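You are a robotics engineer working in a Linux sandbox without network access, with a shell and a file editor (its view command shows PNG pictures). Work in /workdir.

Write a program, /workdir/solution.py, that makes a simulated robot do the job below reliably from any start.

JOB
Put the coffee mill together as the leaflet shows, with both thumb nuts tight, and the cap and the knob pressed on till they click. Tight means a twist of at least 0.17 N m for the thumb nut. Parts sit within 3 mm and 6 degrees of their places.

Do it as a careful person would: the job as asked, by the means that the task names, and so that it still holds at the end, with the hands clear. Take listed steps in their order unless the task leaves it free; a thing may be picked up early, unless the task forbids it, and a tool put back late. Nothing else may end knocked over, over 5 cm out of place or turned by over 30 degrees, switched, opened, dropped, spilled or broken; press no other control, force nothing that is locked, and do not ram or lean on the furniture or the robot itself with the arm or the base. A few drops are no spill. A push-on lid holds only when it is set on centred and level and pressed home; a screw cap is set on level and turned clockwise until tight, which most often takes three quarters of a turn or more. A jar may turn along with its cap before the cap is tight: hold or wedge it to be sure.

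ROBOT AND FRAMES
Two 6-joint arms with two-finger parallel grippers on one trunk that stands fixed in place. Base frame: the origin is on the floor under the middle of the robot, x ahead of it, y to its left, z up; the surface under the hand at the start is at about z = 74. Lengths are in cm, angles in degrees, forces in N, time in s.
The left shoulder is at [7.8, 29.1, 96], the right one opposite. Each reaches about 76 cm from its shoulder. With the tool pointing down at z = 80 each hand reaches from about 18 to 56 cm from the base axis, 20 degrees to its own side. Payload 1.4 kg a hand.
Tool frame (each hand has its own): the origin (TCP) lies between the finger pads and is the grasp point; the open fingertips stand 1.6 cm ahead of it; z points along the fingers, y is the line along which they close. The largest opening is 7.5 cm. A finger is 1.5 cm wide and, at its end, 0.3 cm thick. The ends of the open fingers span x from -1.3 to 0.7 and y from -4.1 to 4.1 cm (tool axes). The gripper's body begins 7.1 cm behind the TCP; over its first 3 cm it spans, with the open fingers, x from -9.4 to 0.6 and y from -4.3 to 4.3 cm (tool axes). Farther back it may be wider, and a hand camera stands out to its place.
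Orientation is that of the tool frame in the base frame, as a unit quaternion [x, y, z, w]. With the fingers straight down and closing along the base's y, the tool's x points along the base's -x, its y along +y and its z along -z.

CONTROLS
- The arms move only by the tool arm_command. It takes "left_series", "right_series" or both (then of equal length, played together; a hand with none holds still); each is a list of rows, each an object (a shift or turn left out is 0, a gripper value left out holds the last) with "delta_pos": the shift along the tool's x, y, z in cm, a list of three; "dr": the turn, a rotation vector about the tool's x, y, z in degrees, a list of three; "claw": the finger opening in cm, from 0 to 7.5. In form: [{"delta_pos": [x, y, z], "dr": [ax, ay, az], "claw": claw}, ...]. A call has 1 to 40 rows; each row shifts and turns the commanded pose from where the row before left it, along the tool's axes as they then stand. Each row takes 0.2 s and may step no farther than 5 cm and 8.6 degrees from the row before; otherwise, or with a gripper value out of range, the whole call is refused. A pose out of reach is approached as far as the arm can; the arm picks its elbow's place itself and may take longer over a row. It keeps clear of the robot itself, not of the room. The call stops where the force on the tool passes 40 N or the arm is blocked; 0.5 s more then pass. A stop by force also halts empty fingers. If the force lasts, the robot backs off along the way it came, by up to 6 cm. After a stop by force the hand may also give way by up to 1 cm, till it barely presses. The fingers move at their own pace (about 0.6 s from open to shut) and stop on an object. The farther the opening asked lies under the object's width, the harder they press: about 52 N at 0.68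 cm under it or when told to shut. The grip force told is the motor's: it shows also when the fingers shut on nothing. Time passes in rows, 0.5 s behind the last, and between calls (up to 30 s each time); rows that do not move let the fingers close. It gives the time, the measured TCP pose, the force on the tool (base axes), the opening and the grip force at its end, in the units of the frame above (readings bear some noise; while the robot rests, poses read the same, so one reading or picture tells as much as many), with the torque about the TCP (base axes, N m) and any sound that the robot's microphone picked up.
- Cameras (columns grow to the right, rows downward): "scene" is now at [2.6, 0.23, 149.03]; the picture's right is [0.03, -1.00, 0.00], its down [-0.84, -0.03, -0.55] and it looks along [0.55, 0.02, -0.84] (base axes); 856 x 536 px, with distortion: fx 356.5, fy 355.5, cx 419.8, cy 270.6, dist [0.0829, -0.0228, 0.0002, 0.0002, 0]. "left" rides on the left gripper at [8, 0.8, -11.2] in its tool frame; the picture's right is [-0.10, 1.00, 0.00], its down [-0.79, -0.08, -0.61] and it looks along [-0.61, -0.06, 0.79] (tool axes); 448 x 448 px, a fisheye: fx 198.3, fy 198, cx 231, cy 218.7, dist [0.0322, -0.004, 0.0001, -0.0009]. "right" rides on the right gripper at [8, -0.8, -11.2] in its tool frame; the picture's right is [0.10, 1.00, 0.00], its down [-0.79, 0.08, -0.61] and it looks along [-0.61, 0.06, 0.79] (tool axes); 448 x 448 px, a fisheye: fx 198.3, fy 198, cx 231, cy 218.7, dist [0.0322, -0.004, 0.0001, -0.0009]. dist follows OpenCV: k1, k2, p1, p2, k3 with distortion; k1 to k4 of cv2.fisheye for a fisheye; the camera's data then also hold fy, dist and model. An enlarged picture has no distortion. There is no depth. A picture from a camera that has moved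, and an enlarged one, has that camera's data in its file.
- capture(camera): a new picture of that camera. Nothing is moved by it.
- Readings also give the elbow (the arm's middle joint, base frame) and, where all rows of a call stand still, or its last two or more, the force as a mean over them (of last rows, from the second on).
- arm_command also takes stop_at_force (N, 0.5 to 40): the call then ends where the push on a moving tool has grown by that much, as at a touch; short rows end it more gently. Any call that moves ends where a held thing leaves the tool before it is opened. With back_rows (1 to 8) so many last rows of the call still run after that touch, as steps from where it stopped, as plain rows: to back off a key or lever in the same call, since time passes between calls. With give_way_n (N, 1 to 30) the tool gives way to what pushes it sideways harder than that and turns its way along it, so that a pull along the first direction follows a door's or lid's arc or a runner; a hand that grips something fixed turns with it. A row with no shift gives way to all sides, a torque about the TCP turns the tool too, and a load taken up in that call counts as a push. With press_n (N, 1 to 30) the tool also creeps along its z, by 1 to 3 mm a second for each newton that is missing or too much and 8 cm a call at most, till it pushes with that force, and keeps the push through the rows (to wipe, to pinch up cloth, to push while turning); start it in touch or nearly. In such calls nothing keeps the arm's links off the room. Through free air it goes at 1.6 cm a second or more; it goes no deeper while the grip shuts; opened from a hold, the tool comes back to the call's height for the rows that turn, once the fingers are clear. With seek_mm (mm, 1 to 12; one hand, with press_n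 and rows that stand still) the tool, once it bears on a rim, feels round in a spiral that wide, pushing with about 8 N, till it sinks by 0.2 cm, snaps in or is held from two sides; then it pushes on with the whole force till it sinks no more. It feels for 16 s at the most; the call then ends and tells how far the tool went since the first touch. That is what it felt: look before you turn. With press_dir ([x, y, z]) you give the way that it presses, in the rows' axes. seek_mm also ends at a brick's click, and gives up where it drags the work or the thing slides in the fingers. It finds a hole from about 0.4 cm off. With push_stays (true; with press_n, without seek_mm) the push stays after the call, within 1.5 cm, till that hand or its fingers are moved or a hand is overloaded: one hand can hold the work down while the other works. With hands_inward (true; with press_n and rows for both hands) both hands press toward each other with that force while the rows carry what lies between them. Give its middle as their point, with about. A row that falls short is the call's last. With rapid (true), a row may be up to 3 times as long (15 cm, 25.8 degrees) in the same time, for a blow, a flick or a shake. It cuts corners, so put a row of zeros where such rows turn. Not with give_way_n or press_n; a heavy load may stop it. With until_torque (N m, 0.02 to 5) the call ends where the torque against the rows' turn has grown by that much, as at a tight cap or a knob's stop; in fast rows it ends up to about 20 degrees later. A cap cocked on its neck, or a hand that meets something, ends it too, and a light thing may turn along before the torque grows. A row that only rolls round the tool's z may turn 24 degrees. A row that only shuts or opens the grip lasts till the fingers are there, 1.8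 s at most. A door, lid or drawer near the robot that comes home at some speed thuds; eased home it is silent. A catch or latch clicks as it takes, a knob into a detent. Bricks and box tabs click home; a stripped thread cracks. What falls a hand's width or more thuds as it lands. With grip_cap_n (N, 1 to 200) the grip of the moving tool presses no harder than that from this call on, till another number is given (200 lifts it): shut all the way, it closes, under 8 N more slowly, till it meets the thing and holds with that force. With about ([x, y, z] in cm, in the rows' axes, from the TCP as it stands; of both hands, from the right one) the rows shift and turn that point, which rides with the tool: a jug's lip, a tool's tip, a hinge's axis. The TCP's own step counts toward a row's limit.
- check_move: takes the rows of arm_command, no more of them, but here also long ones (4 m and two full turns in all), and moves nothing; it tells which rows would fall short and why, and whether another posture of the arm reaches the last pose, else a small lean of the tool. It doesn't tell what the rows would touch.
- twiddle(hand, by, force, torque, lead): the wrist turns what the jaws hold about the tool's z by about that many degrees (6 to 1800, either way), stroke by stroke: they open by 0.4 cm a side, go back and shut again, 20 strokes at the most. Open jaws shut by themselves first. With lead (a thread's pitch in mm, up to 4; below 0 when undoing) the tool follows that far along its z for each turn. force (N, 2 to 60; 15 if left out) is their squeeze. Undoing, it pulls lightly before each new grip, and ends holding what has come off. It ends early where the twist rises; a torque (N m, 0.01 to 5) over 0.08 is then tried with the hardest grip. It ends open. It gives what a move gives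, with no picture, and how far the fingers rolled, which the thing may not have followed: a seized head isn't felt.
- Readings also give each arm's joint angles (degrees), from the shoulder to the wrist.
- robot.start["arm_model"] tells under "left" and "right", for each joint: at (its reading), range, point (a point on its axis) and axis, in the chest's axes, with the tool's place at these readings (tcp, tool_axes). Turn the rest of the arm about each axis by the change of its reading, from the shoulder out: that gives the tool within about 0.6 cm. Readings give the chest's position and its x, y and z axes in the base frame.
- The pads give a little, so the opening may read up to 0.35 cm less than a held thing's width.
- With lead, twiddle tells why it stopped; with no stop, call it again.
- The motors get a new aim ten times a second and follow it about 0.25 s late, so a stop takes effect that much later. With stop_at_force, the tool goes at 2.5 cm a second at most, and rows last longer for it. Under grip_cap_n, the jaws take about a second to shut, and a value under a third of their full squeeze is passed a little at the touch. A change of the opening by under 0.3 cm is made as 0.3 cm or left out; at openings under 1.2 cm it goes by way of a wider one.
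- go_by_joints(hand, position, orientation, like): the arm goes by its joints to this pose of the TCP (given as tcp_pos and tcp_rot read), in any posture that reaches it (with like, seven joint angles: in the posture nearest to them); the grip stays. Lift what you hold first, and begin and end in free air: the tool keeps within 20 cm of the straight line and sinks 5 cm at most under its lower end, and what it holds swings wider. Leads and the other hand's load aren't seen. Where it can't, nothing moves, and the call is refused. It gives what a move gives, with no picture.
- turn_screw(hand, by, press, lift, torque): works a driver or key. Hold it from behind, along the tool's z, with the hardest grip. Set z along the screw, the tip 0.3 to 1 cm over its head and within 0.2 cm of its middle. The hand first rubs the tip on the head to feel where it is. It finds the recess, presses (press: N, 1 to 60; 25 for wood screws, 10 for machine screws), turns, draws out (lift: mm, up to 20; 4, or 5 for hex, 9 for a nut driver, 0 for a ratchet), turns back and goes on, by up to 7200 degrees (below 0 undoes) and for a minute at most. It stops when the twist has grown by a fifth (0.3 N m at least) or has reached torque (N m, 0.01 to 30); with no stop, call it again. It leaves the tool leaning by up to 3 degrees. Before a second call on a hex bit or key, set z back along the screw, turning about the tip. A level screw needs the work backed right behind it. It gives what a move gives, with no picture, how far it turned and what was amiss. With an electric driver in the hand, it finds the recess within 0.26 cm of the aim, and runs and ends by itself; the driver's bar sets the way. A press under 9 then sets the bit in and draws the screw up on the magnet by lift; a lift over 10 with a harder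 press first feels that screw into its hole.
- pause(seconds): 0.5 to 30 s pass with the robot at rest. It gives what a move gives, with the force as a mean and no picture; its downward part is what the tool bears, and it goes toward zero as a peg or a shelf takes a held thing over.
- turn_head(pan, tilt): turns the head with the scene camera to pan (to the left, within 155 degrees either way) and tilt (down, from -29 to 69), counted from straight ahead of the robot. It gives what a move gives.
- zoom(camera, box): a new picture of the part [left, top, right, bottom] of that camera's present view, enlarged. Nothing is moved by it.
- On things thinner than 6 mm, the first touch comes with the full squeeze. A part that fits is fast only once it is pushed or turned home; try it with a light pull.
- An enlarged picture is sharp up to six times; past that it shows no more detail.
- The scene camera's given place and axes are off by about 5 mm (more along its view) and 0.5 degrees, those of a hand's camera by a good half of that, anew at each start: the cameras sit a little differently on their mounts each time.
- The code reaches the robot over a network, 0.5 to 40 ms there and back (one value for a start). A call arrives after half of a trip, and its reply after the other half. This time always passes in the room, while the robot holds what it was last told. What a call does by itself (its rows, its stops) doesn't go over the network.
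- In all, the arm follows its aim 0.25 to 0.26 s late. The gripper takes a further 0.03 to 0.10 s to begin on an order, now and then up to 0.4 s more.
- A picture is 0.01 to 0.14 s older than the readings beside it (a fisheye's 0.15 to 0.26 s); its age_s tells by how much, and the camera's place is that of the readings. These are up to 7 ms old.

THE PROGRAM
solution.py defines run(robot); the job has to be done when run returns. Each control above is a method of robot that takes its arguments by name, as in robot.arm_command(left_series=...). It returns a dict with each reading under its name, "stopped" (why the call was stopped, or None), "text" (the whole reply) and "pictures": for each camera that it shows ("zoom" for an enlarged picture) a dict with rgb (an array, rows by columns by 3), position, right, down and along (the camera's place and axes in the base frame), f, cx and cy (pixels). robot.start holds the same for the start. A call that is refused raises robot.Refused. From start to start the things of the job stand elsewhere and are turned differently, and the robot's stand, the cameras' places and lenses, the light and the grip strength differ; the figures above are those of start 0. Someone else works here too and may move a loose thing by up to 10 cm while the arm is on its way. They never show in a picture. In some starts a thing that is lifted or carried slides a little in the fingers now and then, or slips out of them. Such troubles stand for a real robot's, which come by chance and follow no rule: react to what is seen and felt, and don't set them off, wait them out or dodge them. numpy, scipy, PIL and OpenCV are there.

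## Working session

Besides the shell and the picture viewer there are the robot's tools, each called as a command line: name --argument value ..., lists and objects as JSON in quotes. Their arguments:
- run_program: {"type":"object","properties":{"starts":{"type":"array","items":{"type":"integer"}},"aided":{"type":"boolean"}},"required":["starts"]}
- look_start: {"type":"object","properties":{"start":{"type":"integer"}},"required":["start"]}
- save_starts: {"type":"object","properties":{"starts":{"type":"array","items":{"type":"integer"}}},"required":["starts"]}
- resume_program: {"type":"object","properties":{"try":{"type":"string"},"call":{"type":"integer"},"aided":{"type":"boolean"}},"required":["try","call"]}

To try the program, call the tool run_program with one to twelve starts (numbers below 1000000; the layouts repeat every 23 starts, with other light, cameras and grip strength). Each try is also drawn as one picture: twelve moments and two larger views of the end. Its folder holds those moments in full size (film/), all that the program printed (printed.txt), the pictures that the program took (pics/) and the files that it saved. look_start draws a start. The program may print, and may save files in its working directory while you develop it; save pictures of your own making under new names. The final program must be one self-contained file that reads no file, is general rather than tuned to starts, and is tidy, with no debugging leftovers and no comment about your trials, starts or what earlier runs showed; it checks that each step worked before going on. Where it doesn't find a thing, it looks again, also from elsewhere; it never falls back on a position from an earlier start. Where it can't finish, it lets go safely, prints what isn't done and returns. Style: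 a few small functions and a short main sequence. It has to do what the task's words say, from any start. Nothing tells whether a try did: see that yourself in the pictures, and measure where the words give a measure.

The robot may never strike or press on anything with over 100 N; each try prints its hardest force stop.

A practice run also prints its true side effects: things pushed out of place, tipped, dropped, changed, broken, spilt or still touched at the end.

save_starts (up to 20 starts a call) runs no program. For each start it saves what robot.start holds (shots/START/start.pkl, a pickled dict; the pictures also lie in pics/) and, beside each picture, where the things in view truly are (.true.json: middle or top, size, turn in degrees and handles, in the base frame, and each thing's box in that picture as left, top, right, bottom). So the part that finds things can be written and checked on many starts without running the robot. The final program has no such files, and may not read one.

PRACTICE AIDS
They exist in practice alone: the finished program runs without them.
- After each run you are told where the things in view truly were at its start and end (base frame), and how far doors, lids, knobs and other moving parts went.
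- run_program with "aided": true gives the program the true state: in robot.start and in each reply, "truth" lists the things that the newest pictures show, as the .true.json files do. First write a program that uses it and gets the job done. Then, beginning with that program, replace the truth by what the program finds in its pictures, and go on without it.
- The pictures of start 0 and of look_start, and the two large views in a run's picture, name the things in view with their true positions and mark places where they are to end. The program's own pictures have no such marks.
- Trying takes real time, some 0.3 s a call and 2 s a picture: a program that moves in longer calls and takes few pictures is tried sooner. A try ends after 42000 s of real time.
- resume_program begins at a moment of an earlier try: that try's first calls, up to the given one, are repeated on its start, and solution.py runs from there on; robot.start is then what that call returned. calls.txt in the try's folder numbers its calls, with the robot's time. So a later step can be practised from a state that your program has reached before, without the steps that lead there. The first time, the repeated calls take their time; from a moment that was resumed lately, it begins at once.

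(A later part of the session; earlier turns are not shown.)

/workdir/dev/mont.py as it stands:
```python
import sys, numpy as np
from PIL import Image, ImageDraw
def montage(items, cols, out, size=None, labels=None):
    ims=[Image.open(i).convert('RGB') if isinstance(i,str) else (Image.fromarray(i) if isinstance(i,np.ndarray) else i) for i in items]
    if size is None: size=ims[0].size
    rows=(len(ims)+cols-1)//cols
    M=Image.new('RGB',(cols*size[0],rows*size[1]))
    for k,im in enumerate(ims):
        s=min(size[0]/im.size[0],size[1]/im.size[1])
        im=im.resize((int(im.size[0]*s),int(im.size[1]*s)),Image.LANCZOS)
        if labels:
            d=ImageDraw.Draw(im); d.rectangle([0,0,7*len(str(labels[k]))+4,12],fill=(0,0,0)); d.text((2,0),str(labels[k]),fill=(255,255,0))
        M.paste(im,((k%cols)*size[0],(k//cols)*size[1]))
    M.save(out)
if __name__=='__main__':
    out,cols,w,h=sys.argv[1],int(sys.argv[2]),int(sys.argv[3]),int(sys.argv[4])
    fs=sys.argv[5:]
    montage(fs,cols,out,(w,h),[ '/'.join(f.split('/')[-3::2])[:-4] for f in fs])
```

run_program --starts '[9,25,27,28,29,35]' --aided true

```text
start 9: the program ran to its end; ended at 2272 s after 844 calls; force stops 0; side effects: none; picture: runs/036_start9/film.png
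truly, at the start (base frame, cm): coffee mill case middle [52.3, -21.1, 79.7], turned -135.0 degrees; burr shaft middle [35.4, -16.3, 81.7], turned -134.0 degrees; ring burr middle [44.6, -7.6, 75.4], turned 99.0 degrees; bean hopper middle [65.7, -3.7, 76.3], turned -41.0 degrees; hopper lid middle [57.8, 7.0, 74.8], turned 71.0 degrees; steel spacer middle [25.8, -31.5, 74.5], turned -127.0 degrees; mill crank middle [33.0, -4.0, 75.0], turned 137.0 degrees; grounds drawer middle [41.4, 4.3, 76.2], turned 164.0 degrees; thumb nut middle [66.0, 15.4, 74.7], turned -41.0 degrees; thumb nut middle [51.1, 18.2, 74.7], turned -106.0 degrees; shaft cap middle [20.1, -30.6, 74.9], turned 79.0 degrees; crank knob middle [23.4, -16.9, 75.7], turned 95.0 degrees; shaft holder middle [35.4, -16.3, 75.0], turned -134.0 degrees
truly, at the end (base frame, cm): coffee mill case middle [47.4, 3.1, 79.7], turned -134.0 degrees; burr shaft middle [47.4, 3.1, 86.1], turned -43.0 degrees; bean hopper middle [47.4, 3.2, 86.0], turned 46.0 degrees; hopper lid middle [47.4, 3.2, 88.7], turned 72.0 degrees; steel spacer middle [47.4, 3.2, 90.1], turned -172.0 degrees; mill crank middle [44.5, 0.0, 91.4], turned -133.0 degrees; grounds drawer middle [45.8, 4.7, 77.4], turned -134.0 degrees; thumb nut middle [47.5, -4.0, 84.8], turned -67.0 degrees; thumb nut middle [47.3, 10.2, 84.8], turned -146.0 degrees; shaft cap middle [47.4, 3.1, 92.8], turned -66.0 degrees; crank knob middle [41.7, -3.0, 92.6], turned 27.0 degrees
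[643 step 14] Trouble: the crank does not sit right
[665 step 14] Trouble: the crank does not sit right
[762 step 16] Trouble: the drawer does not go on
[784 step 16] Trouble: the hand did not get to its place
[790 step 16] Trouble: the hand did not get to its place
real 3182 cpu 395 pics 211 feels 3

start 25: the program ran to its end; ended at 1646 s after 661 calls; force stops 0; side effects: none; picture: runs/036_start25/film.png
truly, at the start (base frame, cm): coffee mill case middle [55.3, 0.8, 79.7], turned -152.0 degrees; burr shaft middle [46.8, -19.4, 81.7], turned -58.0 degrees; ring burr middle [34.9, -5.1, 75.4], turned 113.0 degrees; bean hopper middle [57.6, 21.5, 76.3], turned -95.0 degrees; hopper lid middle [54.4, 40.0, 74.8], turned 96.0 degrees; mill crank middle [46.8, -41.3, 75.0], turned -65.0 degrees; grounds drawer middle [37.7, 15.8, 76.2], turned -2.0 degrees; thumb nut middle [44.3, 30.0, 74.7], turned -67.0 degrees; thumb nut middle [33.9, 33.5, 74.7], turned -171.0 degrees; shaft cap middle [42.8, -10.7, 74.9], turned -160.0 degrees; crank knob middle [39.0, -26.4, 75.7], turned 47.0 degrees; shaft holder middle [46.8, -19.4, 75.0], turned -58.0 degrees
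truly, at the end (base frame, cm): coffee mill case middle [52.3, 1.6, 79.7], turned -143.0 degrees; burr shaft middle [52.3, 1.5, 86.1], turned -52.0 degrees; ring burr middle [52.3, 1.5, 83.3], turned 120.0 degrees; bean hopper middle [52.4, 1.5, 86.0], turned -143.0 degrees; hopper lid middle [52.4, 1.5, 88.7], turned -3.0 degrees; steel spacer middle [52.3, 1.4, 90.1], turned 148.0 degrees; mill crank middle [49.0, -1.3, 91.3], turned -141.0 degrees; grounds drawer middle [50.9, 3.2, 77.4], turned -143.0 degrees; thumb nut middle [51.3, -5.4, 84.8], turned -138.0 degrees; thumb nut middle [53.3, 8.6, 84.8], turned 59.0 degrees; shaft cap middle [52.3, 1.4, 92.8], turned 180.0 degrees; crank knob middle [45.8, -3.8, 92.5], turned 9.0 degrees
[478 step 10] Trouble: the fingers did not get down to the spacer
real 2377 cpu 249 pics 141 feels 1

start 27: the program ran to its end; ended at 1462 s after 603 calls; force stops 0; side effects: none; picture: runs/036_start27/film.png
truly, at the start (base frame, cm): coffee mill case middle [53.9, -11.1, 79.7], turned 153.0 degrees; burr shaft middle [49.6, -25.3, 81.7], turned -97.0 degrees; ring burr middle [34.3, -37.1, 75.4], turned 118.0 degrees; bean hopper middle [54.8, 9.5, 76.3], turned 73.0 degrees; hopper lid middle [33.6, 33.7, 74.8], turned -71.0 degrees; steel spacer middle [42.8, -26.9, 74.5], turned -96.0 degrees; mill crank middle [59.6, -31.3, 75.0], turned 138.0 degrees; grounds drawer middle [36.9, 14.1, 76.2], turned -41.0 degrees; thumb nut middle [57.0, 20.9, 74.7], turned -92.0 degrees; thumb nut middle [52.0, 21.3, 74.7], turned 160.0 degrees; shaft cap middle [35.6, -44.2, 74.9], turned -24.0 degrees; crank knob middle [32.1, -4.9, 75.7], turned -77.0 degrees; shaft holder middle [49.6, -25.3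, 75.0], turned -97.0 degrees
truly, at the end (base frame, cm): coffee mill case middle [43.0, -9.3, 79.7], turned -139.0 degrees; burr shaft middle [43.0, -9.3, 86.1], turned -50.0 degrees; ring burr middle [43.0, -9.3, 83.3], turned -140.0 degrees; bean hopper middle [43.0, -9.2, 86.0], turned 42.0 degrees; hopper lid middle [43.1, -9.2, 88.7], turned -61.0 degrees; steel spacer middle [43.0, -9.2, 90.1], turned -143.0 degrees; mill crank middle [39.8, -12.0, 91.4], turned -139.0 degrees; grounds drawer middle [41.7, -7.6, 77.4], turned -139.0 degrees; thumb nut middle [42.6, -16.4, 84.8], turned 144.0 degrees; thumb nut middle [43.5, -2.2, 84.8], turned 138.0 degrees; shaft cap middle [43.0, -9.2, 92.8], turned 96.0 degrees; crank knob middle [36.6, -14.6, 92.6], turned -6.0 degrees
real 2091 cpu 207 pics 131 feels 2

start 28: the program ran to its end; ended at 1420 s after 600 calls; force stops 0; side effects: none; picture: runs/036_start28/film.png
truly, at the start (base frame, cm): coffee mill case middle [42.5, -28.0, 79.7], turned -3.0 degrees; burr shaft middle [50.0, -43.8, 81.7], turned -72.0 degrees; ring burr middle [58.8, -55.0, 75.4], turned -96.0 degrees; bean hopper middle [51.7, -1.5, 76.3], turned -3.0 degrees; hopper lid middle [47.6, 11.6, 74.8], turned 109.0 degrees; steel spacer middle [31.7, -35.9, 74.5], turned -28.0 degrees; mill crank middle [55.5, -18.5, 75.0], turned -86.0 degrees; grounds drawer middle [26.4, -23.7, 76.2], turned -48.0 degrees; thumb nut middle [38.8, -14.0, 74.7], turned -111.0 degrees; thumb nut middle [32.3, 7.3, 74.7], turned 175.0 degrees; shaft cap middle [32.2, -69.0, 74.9], turned -146.0 degrees; crank knob middle [32.3, -62.0, 75.7], turned 76.0 degrees; shaft holder middle [50.0, -43.8, 75.0], turned -72.0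 degrees; leaflet middle [75.2, -27.2, 87.3], turned -97.0 degrees
truly, at the end (base frame, cm): coffee mill case middle [35.6, -16.5, 79.7], turned -11.0 degrees; burr shaft middle [35.5, -16.5, 86.1], turned -11.0 degrees; ring burr middle [35.6, -16.6, 83.3], turned 14.0 degrees; bean hopper middle [35.5, -16.5, 86.0], turned -11.0 degrees; hopper lid middle [35.5, -16.6, 88.7], turned 130.0 degrees; steel spacer middle [35.5, -16.5, 90.1], turned -68.0 degrees; mill crank middle [39.7, -17.3, 91.4], turned -10.0 degrees; grounds drawer middle [35.1, -18.6, 77.4], turned -11.0 degrees; thumb nut middle [41.4, -12.5, 84.8], turned -140.0 degrees; thumb nut middle [29.8, -20.5, 84.8], turned 110.0 degrees; shaft cap middle [35.5, -16.5, 92.8], turned -66.0 degrees; crank knob middle [43.7, -18.0, 92.6], turned -158.0 degrees
real 2018 cpu 191 pics 139 feels 1

start 29: the program ran to its end; ended at 1768 s after 705 calls; force stops 0; side effects: none; picture: runs/036_start29/film.png
truly, at the start (base frame, cm): coffee mill case middle [58.2, -2.3, 79.7], turned 17.0 degrees; burr shaft middle [51.0, -19.5, 81.7], turned -64.0 degrees; ring burr middle [42.3, -34.8, 75.4], turned 162.0 degrees; bean hopper middle [58.5, 19.5, 76.3], turned -135.0 degrees; hopper lid middle [40.3, 12.6, 74.8], turned -78.0 degrees; steel spacer middle [41.8, -21.0, 74.5], turned 144.0 degrees; mill crank middle [54.5, -42.9, 75.0], turned -110.0 degrees; grounds drawer middle [37.9, 29.0, 76.2], turned 124.0 degrees; thumb nut middle [46.5, -9.4, 74.7], turned -57.0 degrees; thumb nut middle [39.2, 5.5, 74.7], turned 166.0 degrees; shaft cap middle [48.5, -30.4, 74.9], turned 74.0 degrees; shaft holder middle [51.0, -19.5, 75.0], turned -64.0 degrees
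truly, at the end (base frame, cm): coffee mill case middle [40.6, -8.8, 79.7], turned 9.0 degrees; burr shaft middle [40.6, -8.8, 86.1], turned -81.0 degrees; ring burr middle [40.6, -8.8, 83.3], turned -128.0 degrees; bean hopper middle [40.5, -8.8, 86.0], turned -171.0 degrees; hopper lid middle [40.5, -8.8, 88.7], turned -54.0 degrees; steel spacer middle [40.5, -8.8, 90.1], turned 165.0 degrees; mill crank middle [44.7, -8.2, 91.4], turned 9.0 degrees; grounds drawer middle [40.9, -11.0, 77.4], turned 9.0 degrees; thumb nut middle [36.4, -14.5, 84.8], turned 11.0 degrees; thumb nut middle [44.8, -3.1, 84.8], turned -40.0 degrees; shaft cap middle [40.6, -8.8, 92.8], turned 125.0 degrees; crank knob middle [48.8, -7.5, 92.6], turned -137.0 degrees
[64 step 1] Trouble: the case is not where it should be
[173 step 5] Trouble: the nut slipped out of the fingers
[484 step 9] Trouble: the lid slipped out of the fingers
real 2445 cpu 314 pics 170 feels 2

start 35: the program ran to its end; ended at 877 s after 325 calls; force stops 0; side effects: none; picture: runs/036_start35/film.png
truly, at the start (base frame, cm): coffee mill case middle [56.5, 16.3, 79.7], turned 5.0 degrees; burr shaft middle [49.4, -0.3, 81.7], turned -118.0 degrees; ring burr middle [55.5, -9.9, 75.4], turned 52.0 degrees; bean hopper middle [58.9, 36.0, 76.3], turned -73.0 degrees; hopper lid middle [38.2, 36.8, 74.8], turned 173.0 degrees; steel spacer middle [31.4, -0.9, 74.5], turned 24.0 degrees; mill crank middle [42.0, -16.1, 75.0], turned 144.0 degrees; grounds drawer middle [40.0, 21.4, 76.2], turned -92.0 degrees; thumb nut middle [47.1, 35.6, 74.7], turned -132.0 degrees; thumb nut middle [30.2, 19.8, 74.7], turned -84.0 degrees; shaft cap middle [28.8, 7.7, 74.9], turned -48.0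 degrees; crank knob middle [38.0, -30.3, 75.7], turned 63.0 degrees; shaft holder middle [49.4, -0.3, 75.0], turned -118.0 degrees
truly, at the end (base frame, cm): coffee mill case middle [39.7, 11.6, 79.7], turned -11.0 degrees; burr shaft middle [39.6, 11.7, 86.1], turned -99.0 degrees; ring burr middle [39.6, 11.6, 83.3], turned 86.0 degrees; bean hopper middle [39.6, 11.7, 86.0], turned -11.0 degrees; hopper lid middle [38.2, 36.8, 74.8], turned 173.0 degrees; steel spacer middle [31.4, -0.9, 74.5], turned 24.0 degrees; mill crank middle [42.0, -16.1, 75.0], turned 144.0 degrees; grounds drawer middle [41.2, -6.0, 76.2], turned -120.0 degrees; thumb nut middle [33.8, 7.6, 84.8], turned 107.0 degrees; thumb nut middle [30.2, 19.8, 74.7], turned -84.0 degrees; shaft cap middle [28.8, 7.7, 74.9], turned -48.0 degrees; crank knob middle [38.0, -30.3, 75.7], turned 63.0 degrees
[273 step 7] Trouble: the nut is not where it should be
[288 step 7] Trouble: the nut is not where it should be
[302 step 7] Trouble: the nut is not where it should be
[323 step 7] Trouble: the hand did not get to its place
[323 step 7] Not done: the second nut, tightening it, the lid, the spacer, the crank, the cap, pressing it on, the knob, pressing it on, the drawer, shutting it
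real 1215 cpu 211 pics 99 feels 2
```

```bash
cd /workdir; awk '/STEP 7/{p=1} p' runs/036_start35/log.txt | cut -c1-250 | sed 's/\] \[.*//' | head -40; cd runs/036_start35; ls v027* v028* v030* v031* s0*jpg | tr '\n' ' '
```

```text
[266 681s] STEP 7 the second nut
[267 691s] pick left nut [30.48 19.82 74.00] lean 20 w 2.35 q [ -1.00  23.00 144.00  11.00  20.00 -92.00]
[270 706s]   watch l nut 0.83 [-0.34 -0.10 -0.14  0.16  0.48  0.34
[271 711s]     ease settle [-0.07  0.10  0.02  0.03  0.17  0.06]
[273 711s]   watch l nut 0.37 [ 0.01 -0.01  0.24 -0.05  0.65 -0.15
[273 711s] PRINT Trouble: the nut is not where it should be
[282 719s] SURVEY case(39.9,11.6,-11) drawer(41.3,-6.0,-120) lid(38.5,36.8) cap(29.0,7.7) crank(45.5,-18.4,144) knob(38.1,-30.2) spacer(31.6,-0.8) nut(30.5,19.8) leaflet(65.9,-6.0,-1) holder(48.9,0.3,62) missing []
[282 719s] pick left nut [30.48 19.82 74.00] lean 20 w 2.35 q [ -1.00  23.00 144.00  11.00  20.00 -92.00]
[285 755s]   watch l nut 0.88 [-0.28 -0.09 -0.12  0.07  0.31  0.11
[286 760s]     ease settle [ 0.02  0.03 -0.02 -0.06  0.06  0.08]
[288 760s]   watch l nut 0.39 [ 0.02  0.01  0.23 -0.07  0.53  0.03
[288 760s] PRINT Trouble: the nut is not where it should be
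[297 768s] SURVEY case(39.9,11.7,-11) drawer(41.3,-6.0,-120) lid(38.5,36.8) cap(29.0,7.7) crank(45.5,-18.4,144) knob(38.1,-30.2) spacer(31.6,-0.8) nut(30.5,19.8) leaflet(65.9,-6.0,-1) holder(48.9,0.3,62) missing []
[297 768s] pick left nut [30.48 19.82 74.00] lean 20 w 2.35 q [ -1.00  23.00 144.00  11.00  20.00 -92.00]
[299 805s]   watch l nut 0.61 [-0.22 -0.07 -0.05 -0.09 -0.10 -0.00
[300 809s]     ease settle [-0.11  0.05 -0.09 -0.07  0.19  0.05]
[302 809s]   watch l nut 0.41 [-0.04 -0.04  0.25 -0.13  0.78 -0.03
[302 809s] PRINT Trouble: the nut is not where it should be
[311 818s] SURVEY case(39.9,11.7,-11) drawer(41.3,-6.1,-120) lid(38.5,36.8) cap(29.0,7.7) crank(45.5,-18.4,144) knob(38.1,-30.2) spacer(31.6,-0.8) nut(31.2,20.3 LYING -149) leaflet(65.9,-6.0,-1) holder(48.9,0.3,62) missing []
[311 818s] pick left nut [31.23 20.26 75.21] lean 10 w 2.35 q [-39.00  17.00 148.00  10.00 -10.00 109.00]
[315 857s]   watch l nut 0.60 [  4.44  -3.06   0.18   0.38  -1.49 -32.23
[316 860s]   >> left hand out of reach, approached as far as the arm can: row 11 (row 11: joint 6 at its end (1 is at the shoulder); short by 0.5 cm and 1.0 degrees)
[317 861s]     ease settle [-3.44  1.86  2.27  0.34 -0.13 24.96]
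[318 862s]   >> left hand out of reach, approached as far as the arm can: row 1 (row 1: joint 6 at its end (1 is at the shoulder); short by 1.7 cm and 3.0 degrees)
[319 862s]     ease settle [-3.43  1.86  2.06  0.45 -0.13 24.97]
[320 863s]   >> left hand out of reach, approached as far as the arm can: row 1 (row 1: joint 6 at its end (1 is at the shoulder); short by 1.5 cm and 3.0 degrees)
[321 864s]     ease settle [-3.30  1.76  1.93 -0.02 -0.13 25.04]
[322 864s]   >> left hand out of reach, approached as far as the arm can: row 1 (row 1: joint 6 at its end (1 is at the shoulder); short by 1.6 cm and 3.0 degrees)
[323 865s]     ease settle [-3.37  1.70  1.80  0.22  0.10 24.95]
[323 865s] PRINT Trouble: the hand did not get to its place
[323 865s] PRINT Not done: the second nut, tightening it, the lid, the spacer, the crank, the cap, pressing it on, the knob, pressing it on, the drawer, shutting it
s0011.jpg s0282.jpg s0297.jpg s0311.jpg v0270.jpg v0273.jpg v0285.jpg v0288.jpg v0302.jpg v0315.jpg 
```

```bash
cd /workdir/runs/036_start35; python ../../dev/mont.py ../../tmp/m.png 4 448 448 v0270.jpg v0273.jpg v0302.jpg v0315.jpg
```

```text
(no output)
```

View /workdir/tmp/m.png

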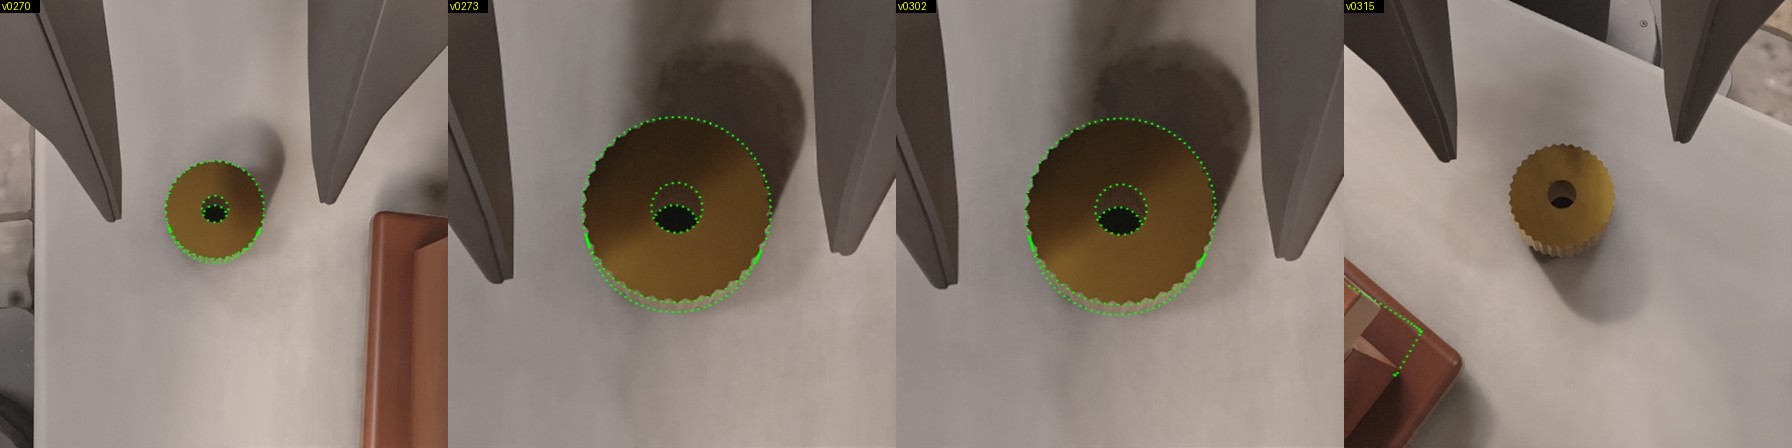

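```bash
cd /workdir && wc -l src/* && cat src/e_arm.py
```

```text
  145 src/a_geom.py
  138 src/b_shapes.py
   85 src/c_parts.py
  126 src/d_fit.py
  197 src/e_arm.py
  399 src/f_plan.py
  189 src/g_find.py
  171 src/h_bench.py
  356 src/i_steps.py
   36 src/j_main.py
 1842 total
# ---------------------------------------------------------------- cameras and arms

STIFFNESS = np.array([60, 68, 70, 14, 5, 3.5])  # of each joint, N m a radian
SHAKE = np.array([0.4, 1, -1.2, 0.6, 0.6, 0.7])  # degrees that free each joint from its friction
DRIFT = np.diag([0.05] * 6 + [0.02] * 6 + [0.08, 0.08, 0.05, 0.05, 0.05, 0.2])**2  # of the errors and a thing between looks
LEAST_SHARE = 0.45


def zoom(robot, camera, pose, points):
    """An enlarged picture that takes in the points, from a camera that is at the pose."""
    lens, local = robot.start["pictures"][camera], carry(inv(pose), points)
    size, flat = np.array(lens["rgb"].shape[1::-1]), (local[:, :2] / local[:, 2:].clip(1)).clip(-1.2, 1.2)
    height = size[1] * max((np.ptp(flat, axis=0) / size).max(), 1 / (6 * lens["f"]))
    ends = (flat.min(0) + flat.max(0)) / 2 + [[0, -height / 2], [0, height / 2]]
    aside = norm(ends, axis=1)[:, None]
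    out = np.arctan(aside) if lens.get("model") == "fisheye" else aside
    pixels = [lens["cx"], lens["cy"]] + lens["f"] * ends * (out + lens["dist"][0] * out**3) / aside
    part = np.r_[(pixels.min(0) - [8, 0]).clip(0, size - 16), (pixels.max(0) + [8, 0]).clip(16, size)]
    return robot.zoom(camera=camera, box=part.tolist())["pictures"]["zoom"]


def around(points, margin):
    return (np.reshape(points, (-1, 1, 3)) + margin * np.r_[np.eye(3), -np.eye(3)]).reshape(-1, 3)


def line(start, end, step):
    """Poses from after the start to the end, at most a step (cm) or twice as many degrees apart."""
    change = gap(start, end)
    count = int(max(norm(change[:3]), norm(change[3:]) / 2) / step) + 1
    return [nudged(start, change * (k + 1) / count) for k in range(count)]


def shaken(postures, first, last):
    """The postures with a shake that goes from one strength to another."""
    return [q + SHAKE * (-1)**k * size for k, (q, size) in enumerate(zip(postures, np.linspace(first, last, len(postures))))]


class Arm:
    """An arm that learns from its camera how far its readings are off."""

    def __init__(self, robot, side):
        self.robot, self.side, self.heard = robot, side, set()
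        self.hold(None)
        self.read(robot.start)
        self.aim = tool_pose(side, self.angles, as_told=True)
        self.mount = inv(self.aim) @ camera_pose(robot.start["pictures"][side])
        ERRORS[side], ties = np.zeros(12), np.eye(12)
        ties[6:9, :6] = -jacobian(side, joints(side, hand_pose(SHOULDER[side] + [40, 0, -12], 0, 0)))[:3]
        self.doubt = ties @ np.diag([1, 0.6, 0.7, 3.5, 2.5, 2, 0.4, 0.4, 0.4, 0.2, 0.8, 0.1])**2 @ ties.T

    def hold(self, load, origin=None, errand=None):
        """Notes the part in the fingers, where it stood, and its home on the mill. Only an empty hand's sag is known."""
        self.load, self.origin, self.errand = load, origin, errand
        self.sag, self.samples = np.zeros(6), 0 if load else 3

    def read(self, reply):
        pose = shift(*reply[self.side + "_tcp_pos"])
        pose[:3, :3] = Rotation.from_quat(reply[self.side + "_tcp_rot"]).as_matrix()
        self.angles, self.width = joints(self.side, pose, as_told=True), reply[self.side + "_grip_width"]

    @property
    def pose(self):
        return tool_pose(self.side, self.angles)

    def play(self, postures, claw=None, **options):
        """Sets the fingers, then aims the joints at one posture a row. Gives the robot's reply."""
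        rows = [] if claw is None else [{"claw": float(np.clip(claw, 0, 7.5))}]
        for angles in postures:
            for pose in line(self.aim, tool_pose(self.side, angles, as_told=True), 4.25):
                step = inv(self.aim) @ pose  # the robot takes it to two decimals
                rows.append({"delta_pos": place(step).round(2).tolist(), "dr": rotvec(step).round(2).tolist()})
                self.aim = self.aim @ shift(*rows[-1]["delta_pos"]) @ turn(*rows[-1]["dr"])
        for first in range(0, len(rows), 40):
            reply = self.robot.arm_command(**{self.side + "_series": rows[first:first + 40]}, **options)
            self.read(reply)
            self.heard.update(re.findall(r"\w+", reply["text"].partition("heard:")[2].partition("\n")[0]))
            if reply["stopped"] or "out of reach" in reply["text"]:
                self.relax()
                break
        if self.load and ("left the tool" in reply["text"] or self.width < 0.03):
            kind = self.load.kind
            self.hold(None)
            raise Trouble(f"the {kind} slipped out of the fingers")
        return reply

    def relax(self):
        """Aims the arm at where it is."""
        self.aim, self.sag = tool_pose(self.side, self.angles, as_told=True), np.zeros(6)
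        with contextlib.suppress(self.robot.Refused):
            self.read(self.robot.go_by_joints(hand=self.side, position=place(self.aim).tolist(),
                                              orientation=Rotation.from_matrix(self.aim[:3, :3]).as_quat().tolist()))

    def posture(self, pose, force=(0, 0, 0)):
        """What to aim the joints at, to be at a pose and push there with a force (N)."""
        angles = joints(self.side, pose)
        torques = np.degrees(jacobian(self.side, angles)[:3].T @ force) / 100
        return angles + self.sag + np.degrees(torques / STIFFNESS)

    def follow(self, poses, force=(0, 0, 0), **options):
        return self.play([self.posture(pose, force) for pose in [*poses, poses[-1]]], **options)

    def move(self, goal, step=1.0, **options):
        return self.follow(line(self.pose, goal, step), **options)

    def ease(self, goal):
        """Goes to a pose close by, with a dying shake that keeps the joints from sticking short of it."""
        *way, last = (self.posture(pose) for pose in line(self.pose, goal, 0.4))
        self.play(shaken(way[::-1], -0.6, -0.6)[::-1] + shaken([last] * 7, 0.9, 0.2) + [last] * 2)

    def settle(self, goal, within=0.08):
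        """Goes exactly to a pose in free air, and learns on the way how the arm sags."""
        before, self.samples = self.sag, min(self.samples, 3)
        for _ in range(4):
            self.ease(goal)
            miss, self.samples = norm(gap(self.pose, goal)[:3] * [1, 1, 0.7]), self.samples + 1
            self.sag = (self.sag + (joints(self.side, goal) - self.angles) * max(1 / self.samples, miss / (miss + 0.4))).clip(-4, 4)
            if miss < within:
                return
        if miss > 0.45:
            self.sag = before
            raise Trouble("the hand did not get to its place")

    def grip(self, width, force=200):
        self.play([joints(self.side, self.aim, as_told=True)], claw=width, grip_cap_n=force)

    def let_go(self):
        self.hold(None)
        self.follow([self.pose], claw=self.width + 1)

    @contextlib.contextmanager
    def leaving(self, way):
        """Whatever happens at the work, the hand then goes off straight, by this way from where it began."""
        start, width = self.pose, None if self.load else self.width
        try:
            yield
        finally:
            along = way / norm(way)
            self.move(shift(*along * (along @ (place(start) + way - place(self.pose)))) @ self.pose, 0.8,
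                      claw=None if self.load else width)

    def hand(self):
        return posed(fingers(self.width) + PALM + (self.load.shapes if self.load else []), self.pose)

    def picture(self, points):
        return Picture(zoom(self.robot, self.side, self.pose @ self.mount, points), self.pose @ self.mount)

    def find_fingers(self):
        """Learns where the camera sits on the hand."""
        picture = self.picture(around(carry(self.pose, [[0, -4, 0], [0, 4, 0]]), 1.2))
        fit = locate(fingers(self.width), self.pose, picture, [0.35, 0.35, 0.35, 0.25, 0.25, 0.25])
        self.mount = inv(fit.pose) @ picture.pose

    def see(self, thing, spread, others, focus):
        """Where a thing shows in a picture of the focus; it is expected within a spread of its pose."""
        for spread in np.asarray(spread), 2.5 * np.asarray(spread) + [0.2, 0.2, 0.1, 0, 0, 1]:
            picture = self.picture(around(focus, 0.4 + 2 * spread[:2].max()))
            fit = locate(thing.model, thing.pose, picture, spread, others)
            if spread[:3].max() > 0.9:
                fit = locate(thing.model, fit.pose, picture, spread / 2, others)
            fit = refine(thing.model, fit.pose, [picture], spread + [1, 1, 1, 3, 3, 3], others, reach=3)
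            if fit.share > LEAST_SHARE + 0.15:
                break
        if fit.share < LEAST_SHARE:
            raise Trouble(f"the {thing.kind} is not where it should be")
        return fit

    def see_load(self, others):
        """Learns how the load lies in the fingers."""
        load = Thing(self.load.kind, self.pose @ self.load.pose)
        others = others + posed(fingers(self.width), self.pose)
        self.load.pose = inv(self.pose) @ self.see(load, [0.15, 0.15, 0.15, 2, 2, 2], others, corners(load.shapes)).pose

    def expect(self, spread):
        """Begins to watch a new thing, whose pose is known within a spread."""
        self.doubt = block_diag(self.doubt[:12, :12], np.diag(spread)**2)

    def watch(self, thing, others, focus):
        """Looks at a thing, and corrects its pose and the arm's errors together (a Kalman filter)."""
        middle, size = (focus.min(0) + focus.max(0)) / 2, np.ptp(focus, axis=0)
        own = lever(middle - place(thing.pose))
        slopes = np.c_[lever(middle - place(self.pose)) @ jacobian(self.side, self.angles),
                       lever(middle - SHOULDER[self.side]), -own]
        self.doubt = self.doubt + DRIFT
        expected = slopes @ self.doubt @ slopes.T
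        seen = self.see(thing, np.sqrt(np.diag(expected)) + [0.05, 0.05, 0.05, 0.1, 0.1, 0.3], others + self.hand(), focus)
        depth = (middle - place(self.pose @ self.mount)) * (0.002 + 0.015 / size.max())
        noise = block_diag((0.02 + 0.003 * norm(middle - place(self.pose)))**2 * np.eye(3) + np.outer(depth, depth),
                           np.diag(0.1 + 20 / np.array([size.max(), size.max(), size[:2].max()])**2)**2)
        noise, surprise = noise + own @ seen.doubt @ own.T, own @ gap(seen.pose, thing.pose)
        if surprise @ inv(expected + noise) @ surprise > 50:  # the thing has been moved
            self.doubt[12:, 12:] += np.diag(gap(seen.pose, thing.pose) * [3, 3, 0, 0, 0, 3])**2
        gain = self.doubt @ slopes.T @ inv(slopes @ self.doubt @ slopes.T + noise)
        change = gain @ surprise
        self.doubt = self.doubt - gain @ slopes @ self.doubt
        ERRORS[self.side], thing.pose = ERRORS[self.side] + change[:12], nudged(thing.pose, change[12:])
```

```bash
cd /workdir && cat src/d_fit.py src/h_bench.py
```

```text
# ---------------------------------------------------------------- fitting a model to the edges in pictures


def camera_pose(data):
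    return np.r_[np.c_[data["right"], data["down"], data["along"], data["position"]], [[0, 0, 0, 1]]]


class Picture:
    """A picture without distortion, and the pose of its camera."""

    def __init__(self, data, pose=None):
        self.rgb, self.f, self.centre = data["rgb"], data["f"], np.array([data["cx"], data["cy"]])
        self.pose = camera_pose(data) if pose is None else pose
        self.size = np.array(self.rgb.shape[1::-1])
        self.smooth = cv2.GaussianBlur(self.rgb.astype(np.float32), (0, 0), 0.8)
        self.grain = max(0.4, np.median(norm(self.smooth[::5, 2::5] - self.smooth[::5, :-2:5], axis=2)) / 2)

    def pixels(self, points):
        local = (points - self.pose[:3, 3]) @ self.pose[:3, :3]
        return self.centre + self.f * local[..., :2] / np.maximum(local[..., 2:], 0.1)

    def on_level(self, pixels, z):
        rays = (np.asarray(pixels) - self.centre) / self.f @ self.pose[:3, :2].T + self.pose[:3, 2]
        return place(self.pose) + rays * (z - self.pose[2, 3]) / rays[..., 2:]

    def scale(self, point):
        return self.f / max(carry(inv(self.pose), point)[2], 1.0)

    def trace(self, model, pose, others, step):
        """A model's edge pixels, their normals, and how the pixels move with a change of the pose."""
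        points, directions = outline(posed(model, pose), place(self.pose), step / self.scale(place(pose)), others)
        pixels = self.pixels(points)
        inside = ((pixels > 2) & (pixels < self.size - 3)).all(1)
        points, directions, pixels = points[inside], directions[inside], pixels[inside]
        normals = (self.pixels(points + 1e-3 * directions) - pixels) @ [[0, 1], [-1, 0]]
        moves = [axis + 0 * points for axis in np.eye(3)] + [np.cross(np.radians(axis), points - place(pose)) for axis in np.eye(3)]
        flow = np.stack([self.pixels(points + 1e-3 * move) - pixels for move in moves], -1) * 1e3
        return pixels, normals / (norm(normals, axis=1)[:, None] + 1e-12), flow

    def edges_across(self, pixels, normals, reach):
        """Offsets and strengths (0 to 1) of the picture's edges along each normal."""
        offsets = np.arange(-reach - 4.0, reach + 5)
        spots = (pixels[:, None, None] + normals[:, None, None] * offsets[:, None]
                 + (normals @ [[0, 1], [-1, 0]])[:, None, None] * np.linspace(-3, 3, 5)[:, None, None])
        strips = cv2.remap(self.smooth, spots.reshape(len(pixels), -1, 2).astype(np.float32), None, cv2.INTER_CUBIC,
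                           borderMode=cv2.BORDER_REPLICATE).reshape(len(pixels), 5, -1, 3)
        across = norm(np.gradient(strips.mean(1), axis=1), axis=2)
        along = norm(strips[:, 3:].mean(1) - strips[:, :2].mean(1), axis=2)[:, 4:-4] / 4.5
        before, here, after = across[:, 3:-5], across[:, 4:-4], across[:, 5:-3]
        clear = (here - 2 * along - 0.5 * np.minimum(across[:, 1:-7], across[:, 7:-1]) - 0.3 * self.grain).clip(0)
        strength = ((here > before) & (here >= after)) * clear / (clear + 1.5 * self.grain)
        return offsets[4:-4] + 0.5 * (after - before) / (2 * here - before - after).clip(1e-3), strength

    def edge_maps(self, low, high, cell):
        """For eight directions, how edgy each cell of a part of the picture is."""
        fine = max(1.0, cell / 3)
        size = np.maximum(((high - low) / fine).astype(int), 8)
        part = cv2.warpAffine(cv2.GaussianBlur(self.smooth, (0, 0), 0.7 * fine), np.c_[np.eye(2), -low] / fine,
                              tuple(size), borderMode=cv2.BORDER_REPLICATE)
        down, right = np.gradient(part, axis=(0, 1))
        angles = np.arange(8, dtype=np.float32) * np.pi / 8
        steep = np.array([norm(right * np.cos(a) + down * np.sin(a), axis=2) for a in angles])
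        clear = (steep - 2 * np.roll(steep, 4, 0) - ndimage.grey_opening(steep, (1, 7, 7)) - 0.5 * self.grain).clip(0)
        return clear / (clear + 1.0 + self.grain), fine


def search(model, pose, picture, spread, others=()):
    """The rough pose, within about twice the spread, at which most of a model's edges show in the picture."""
    size = np.ptp(picture.pixels(corners(posed(model, pose))), axis=0).clip(20, 500).mean()
    pixels, normals, flow = picture.trace(model, pose, others, max(2.0, size / 25))
    if len(pixels) < 10:
        return pose
    margin = (2.5 * norm(flow * spread, axis=2).max(0) + 0.1 * size).clip(0, 250)
    low, cell = (pixels.min(0) - margin).clip(0), max(1.0, size / 70)
    maps, fine = picture.edge_maps(low, np.minimum(pixels.max(0) + margin, picture.size), cell)
    layers = np.round(np.arctan2(normals[:, 1], normals[:, 0]) * 8 / np.pi).astype(int) % 8
    stir = np.einsum("nki,nkj->ij", flow * spread, flow * spread) / len(pixels)
    random, best = np.random.default_rng(0), np.zeros((1, 6))
    for wander, slack in (1e3, 4), (4, 2), (2, 1), (1, 0.5):
        width = 2 * int(slack * cell / fine * 0.6) + 1
        wide = ndimage.uniform_filter(ndimage.maximum_filter(maps, (1, width, width)), (1, width, width))
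        wide -= 0.7 * ndimage.uniform_filter(wide, (1, 4 * width + 9, 4 * width + 9))
        steps = random.multivariate_normal(np.zeros(6), inv(np.eye(6) + 4 * stir / (wander * cell)**2), 4000)
        tries = np.r_[best, np.resize(best, steps.shape) + steps * (1 if wander > 4 else 0.7)]
        spots = ((pixels - low)[:, :, None] + flow * spread @ tries.T) / fine + 0.5
        rows, columns = spots[:, 1].clip(0, wide.shape[1] - 1).astype(int), spots[:, 0].clip(0, wide.shape[2] - 1).astype(int)
        scores = wide[layers[:, None], rows, columns].mean(0) - 0.002 * (tries**2).sum(1)
        best = tries[np.argsort(-scores)[:int(20 * slack)]]
    return nudged(pose, best[0] * spread)


@dataclass
class Fit:
    pose: np.ndarray
    share: float  # of the model's edge points that were found in the picture
    count: int = 0
    doubt: np.ndarray = None  # the pose's covariance


def refine(model, pose, pictures, spread, others=(), expected=None, reach=6):
    """Draws a model's edges onto the pictures'."""
    expected, share = pose if expected is None else expected, 0.0
    stiffness = np.diag(np.maximum(spread, 1e-4)**-2.0)
    for blurs in np.geomspace(reach / 2, 0.7, 18).reshape(3, 6):
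        traces = [(picture, *picture.trace(model, pose, others, 4)) for picture in pictures]
        found = [(*picture.edges_across(pixels, normals, reach), np.einsum("nk,nkj->nj", normals, flow))
                 for picture, pixels, normals, flow in traces if len(pixels) > 5]
        if not found:
            return Fit(pose, 0.0)
        offsets, strength, slopes = (np.vstack(column) for column in zip(*found))
        change, pull = np.zeros(6), gap(pose, expected)
        for blur in np.repeat(blurs, 3):
            miss = offsets - (slopes @ change)[:, None]
            weights = strength * np.exp(-0.5 * (miss / blur)**2)
            weights /= weights.sum(1, keepdims=True) + 0.25
            normal = 0.3 * slopes.T * weights.sum(1) @ slopes + stiffness
            change = np.linalg.solve(normal, 0.3 * slopes.T @ (weights * offsets).sum(1) + stiffness @ pull)
        pose, share = nudged(pose, change), (2 * strength * np.exp(-0.5 * miss**2)).max(1).clip(0, 1).mean()
    return Fit(pose, float(share), len(offsets), inv(normal) * len(offsets) / 40)


def locate(model, pose, picture, spread, others=()):
    spread = np.asarray(spread, float)
    return refine(model, search(model, pose, picture, spread, others), [picture], spread, others, pose)


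# ---------------------------------------------------------------- getting about, picking up and putting down

PARKED = {side: tool_pose(side, [swing, -35, 125, 55, 0, 0]) for side, swing in (("left", 80), ("right", -80))}
ON_TABLE = np.array([0.6, 0.6, 0.03, 0.1, 0.1, 4])


class Bench:
    """The two arms, and what is known of the mill, the loose parts and the things that are to stay."""

    def __init__(self, robot):
        self.robot, self.arms = robot, {side: Arm(robot, side) for side in SHOULDER}
        self.mill, self.loose, self.fixed, self.table = None, [], [], None
        self.doubted = []  # things that a hand did not find where the head saw them
        self.skew = np.eye(4)  # takes what the head sees to where the arms find it

    @property
    def things(self):
        return [self.mill, *self.loose, *self.fixed] if self.mill else []

    def points(self, *left_out):
        return points_of(self.things, *left_out)

    def missing(self, kinds):
        known = [*self.things, *self.mill.parts, *(arm.load for arm in self.arms.values() if arm.load)]
        return list((Counter(kinds) - Counter(thing.kind for thing in known)).elements())

    def near(self, arm, thing=None):
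        """The shapes that may hide a thing from an arm's camera."""
        return [shape for other in self.things if other is not thing and norm(gap(other.pose, arm.pose)[:2]) < 22
                for shape in other.shapes]

    def travel(self, arm, goal, claw=None, above=TABLE):
        hand = fingers(arm.width if claw is None else claw)
        if arm.load:
            own = corners(arm.load.model)
            hand += posed(box(*zip(own.min(0), own.max(0))), arm.load.pose)
        goal = raised(arm.side, joints(arm.side, goal), hand, above)
        path = route(arm.side, arm.angles, goal, hand, self.points(), bool(arm.load))
        stopped = arm.play(path + arm.sag, claw=claw)["stopped"]
        if stopped or norm(gap(arm.pose, tool_pose(arm.side, goal))[:3]) > 3.5:
            if berth(arm.side, arm.pose) < 3:
                arm.follow([shift(3, 0, 2) @ arm.pose])
            raise Trouble(f"the {arm.side} arm met something on its way")

    def park(self, but=None):
        for arm in self.arms.values():
            if arm.side != but and norm(gap(arm.pose, PARKED[arm.side])[:3]) > 4:
                self.travel(arm, PARKED[arm.side])

    def use(self, side):
        """One arm, with the other one out of its way."""
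        self.park(but=side)
        return self.arms[side]

    def watch_mill(self, arm):
        focus = corners(self.mill.shapes)
        if arm.pose[2, 3] < TABLE + DECK:
            focus = focus[focus[:, 2] < TABLE + DECK]
        elif self.mill.parts:
            focus = focus[focus[:, 2] > TABLE + DECK - 2]
        arm.watch(self.mill, self.near(arm, self.mill), focus)

    def view_mill(self, arm, aside=0, lean=20, reach=50):
        self.travel(arm, viewpoint(arm.side, top_of(self.mill), aside, lean, reach), claw=7.5)
        self.watch_mill(arm)

    def approach(self, arm, pose, claw=None):
        """Brings the tool to a pose in the mill's frame, and looks at the mill from above it first."""
        arm.expect(ON_TABLE * [0.5, 0.5, 1, 1, 1, 0.3])
        for level in min(top_of(self.mill)[2] + 1.5, TABLE + pose[2, 3] + 4), TABLE:
            if norm(gap(arm.pose, self.mill.pose @ pose)[:3]) > 2:
                self.travel(arm, self.mill.pose @ pose, claw, level)
                self.watch_mill(arm)
                claw = None
        if claw is not None:
            arm.grip(claw)


def top_of(thing):
    return np.r_[place(thing.pose)[:2], thing.points[:, 2].max()]


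def reach_for(bench, arm, thing, grip, claw, height):
    """Brings the hand to a height over its grip on a thing that stands on the table, by two looks at the thing."""
    bench.travel(arm, shift(z=height + 3) @ thing.pose @ grip.pose, claw)
    arm.expect(ON_TABLE + ([0, 0, 0, 0, 0, 8] if lying(thing) else [0, 0, 0, 1, 1, 0] if thing.kind == "shaft" else 0))
    arm.watch(thing, bench.near(arm, thing), corners(thing.shapes))
    arm.settle(shift(z=height) @ thing.pose @ grip.pose, 0.2)
    arm.watch(thing, bench.near(arm, thing), corners(thing.shapes))
    if norm(gap(arm.pose, thing.pose @ grip.pose)[:2]) > 0.25:
        arm.ease(shift(z=height) @ thing.pose @ grip.pose)


def reach_down(arm, thing, grip):
    arm.ease(thing.pose @ grip.pose)
    miss = norm(gap(arm.pose, thing.pose @ grip.pose)[:3])
    if miss > 0.55:
        raise Trouble(f"the fingers did not get down to the {thing.kind}")
    if miss > 0.18:
        arm.settle(thing.pose @ grip.pose, 0.15)


def pick_up(bench, arm, thing, grip, errand=None):
    bench.doubted.append(thing)
    reach_for(bench, arm, thing, grip, opening(grip), hover(thing, grip))
    with arm.leaving(np.array([0, 0, 2.5])):
        reach_down(arm, thing, grip)
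        held = inv(arm.pose) @ thing.pose
        arm.grip(0)
        if arm.width < 0.03 or abs(arm.width + 0.15 - grip.width) > 0.4:
            raise Trouble(f"the fingers did not close on the {thing.kind}")
        bench.loose.remove(thing)
        bench.doubted.clear()
        arm.hold(Thing(thing.kind, held), thing.pose, errand)
    arm.see_load(bench.near(arm))


def put_down(bench, arm, spot):
    def tool(height):
        return shift(z=height) @ spot @ inv(arm.load.pose)

    bench.travel(arm, tool(3.5))
    with contextlib.suppress(Trouble):
        arm.see_load(bench.near(arm))
    arm.settle(tool(1.3), 0.15)
    with arm.leaving(np.array([0, 0, 4])):
        arm.ease(tool(-0.2))
        bench.loose.append(Thing(arm.load.kind, spot))
        arm.let_go()


def put_back(bench):
    for arm in bench.arms.values():
        if arm.load:
            put_down(bench, arm, arm.origin)


def draw_closer(bench, thing):
    """Draws a part that is too far for a grip over the table, with the shut fingers pressed on its top."""
    heading, own = outward(nearer(place(thing.pose)), place(thing.pose)), SURFACE[thing.kind]
    way = standing(*place(thing.pose)[:2], heading) @ shift(1.9 if thing.kind == "ring" else 0.6)
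    height = own[norm(own[:, :2], axis=1) < 2, 2].max() + 0.3
    ways = np.array([[way @ hand_pose((-back, 0, height), 0, lean) @ turn(z=roll) for back in range(9)]
                     for lean in (50, 55, 60, 65) for roll in (90, -90)])
    choice = best_way(ways, 0.3, bench.points(thing), 1)
    if not choice or lying(thing):
        raise Trouble(f"no arm can pick up the {thing.kind}")
    arm, poses = bench.use(choice[0]), inv(thing.pose) @ ways[choice[1]]
    reach_for(bench, arm, thing, Grip(poses[0], 0, 0), 0.3, 1.5)
    with arm.leaving(np.array([0, 0, 2])):
        arm.ease(thing.pose @ poses[0])
        arm.follow(thing.pose @ poses[[0, 0, 0, *range(9)]], force=(0, 0, -4))
        arm.follow([shift(z=1) @ arm.pose])
    bench.doubted.append(thing)
    survey(bench)


def stop_over(bench, thing, site, barred=()):
    """Moves a part to a spot from which it can go onto a mill at the site; first, if need be, a part in its way."""
    others, seat = [other for other in bench.things if other is not thing], SEATS[thing.kind]
    if not pickable(thing, others):
        for other in bench.loose:
            if pickable(other, bench.things) and pickable(thing, [rest for rest in others if rest is not other]):
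                return stop_over(bench, other, site, barred)
        return draw_closer(bench, thing)
    ways = ways_in(thing.kind, site @ seated(seat.base).pose, open_places(bench.mill, thing.kind))
    spot, (side, grip, _) = plan_stopover(thing, ways, others, mill_before(thing.kind, site), barred, bench.table)
    pick_up(bench, bench.use(side), thing, grip)
    put_down(bench, bench.arms[side], spot)
```

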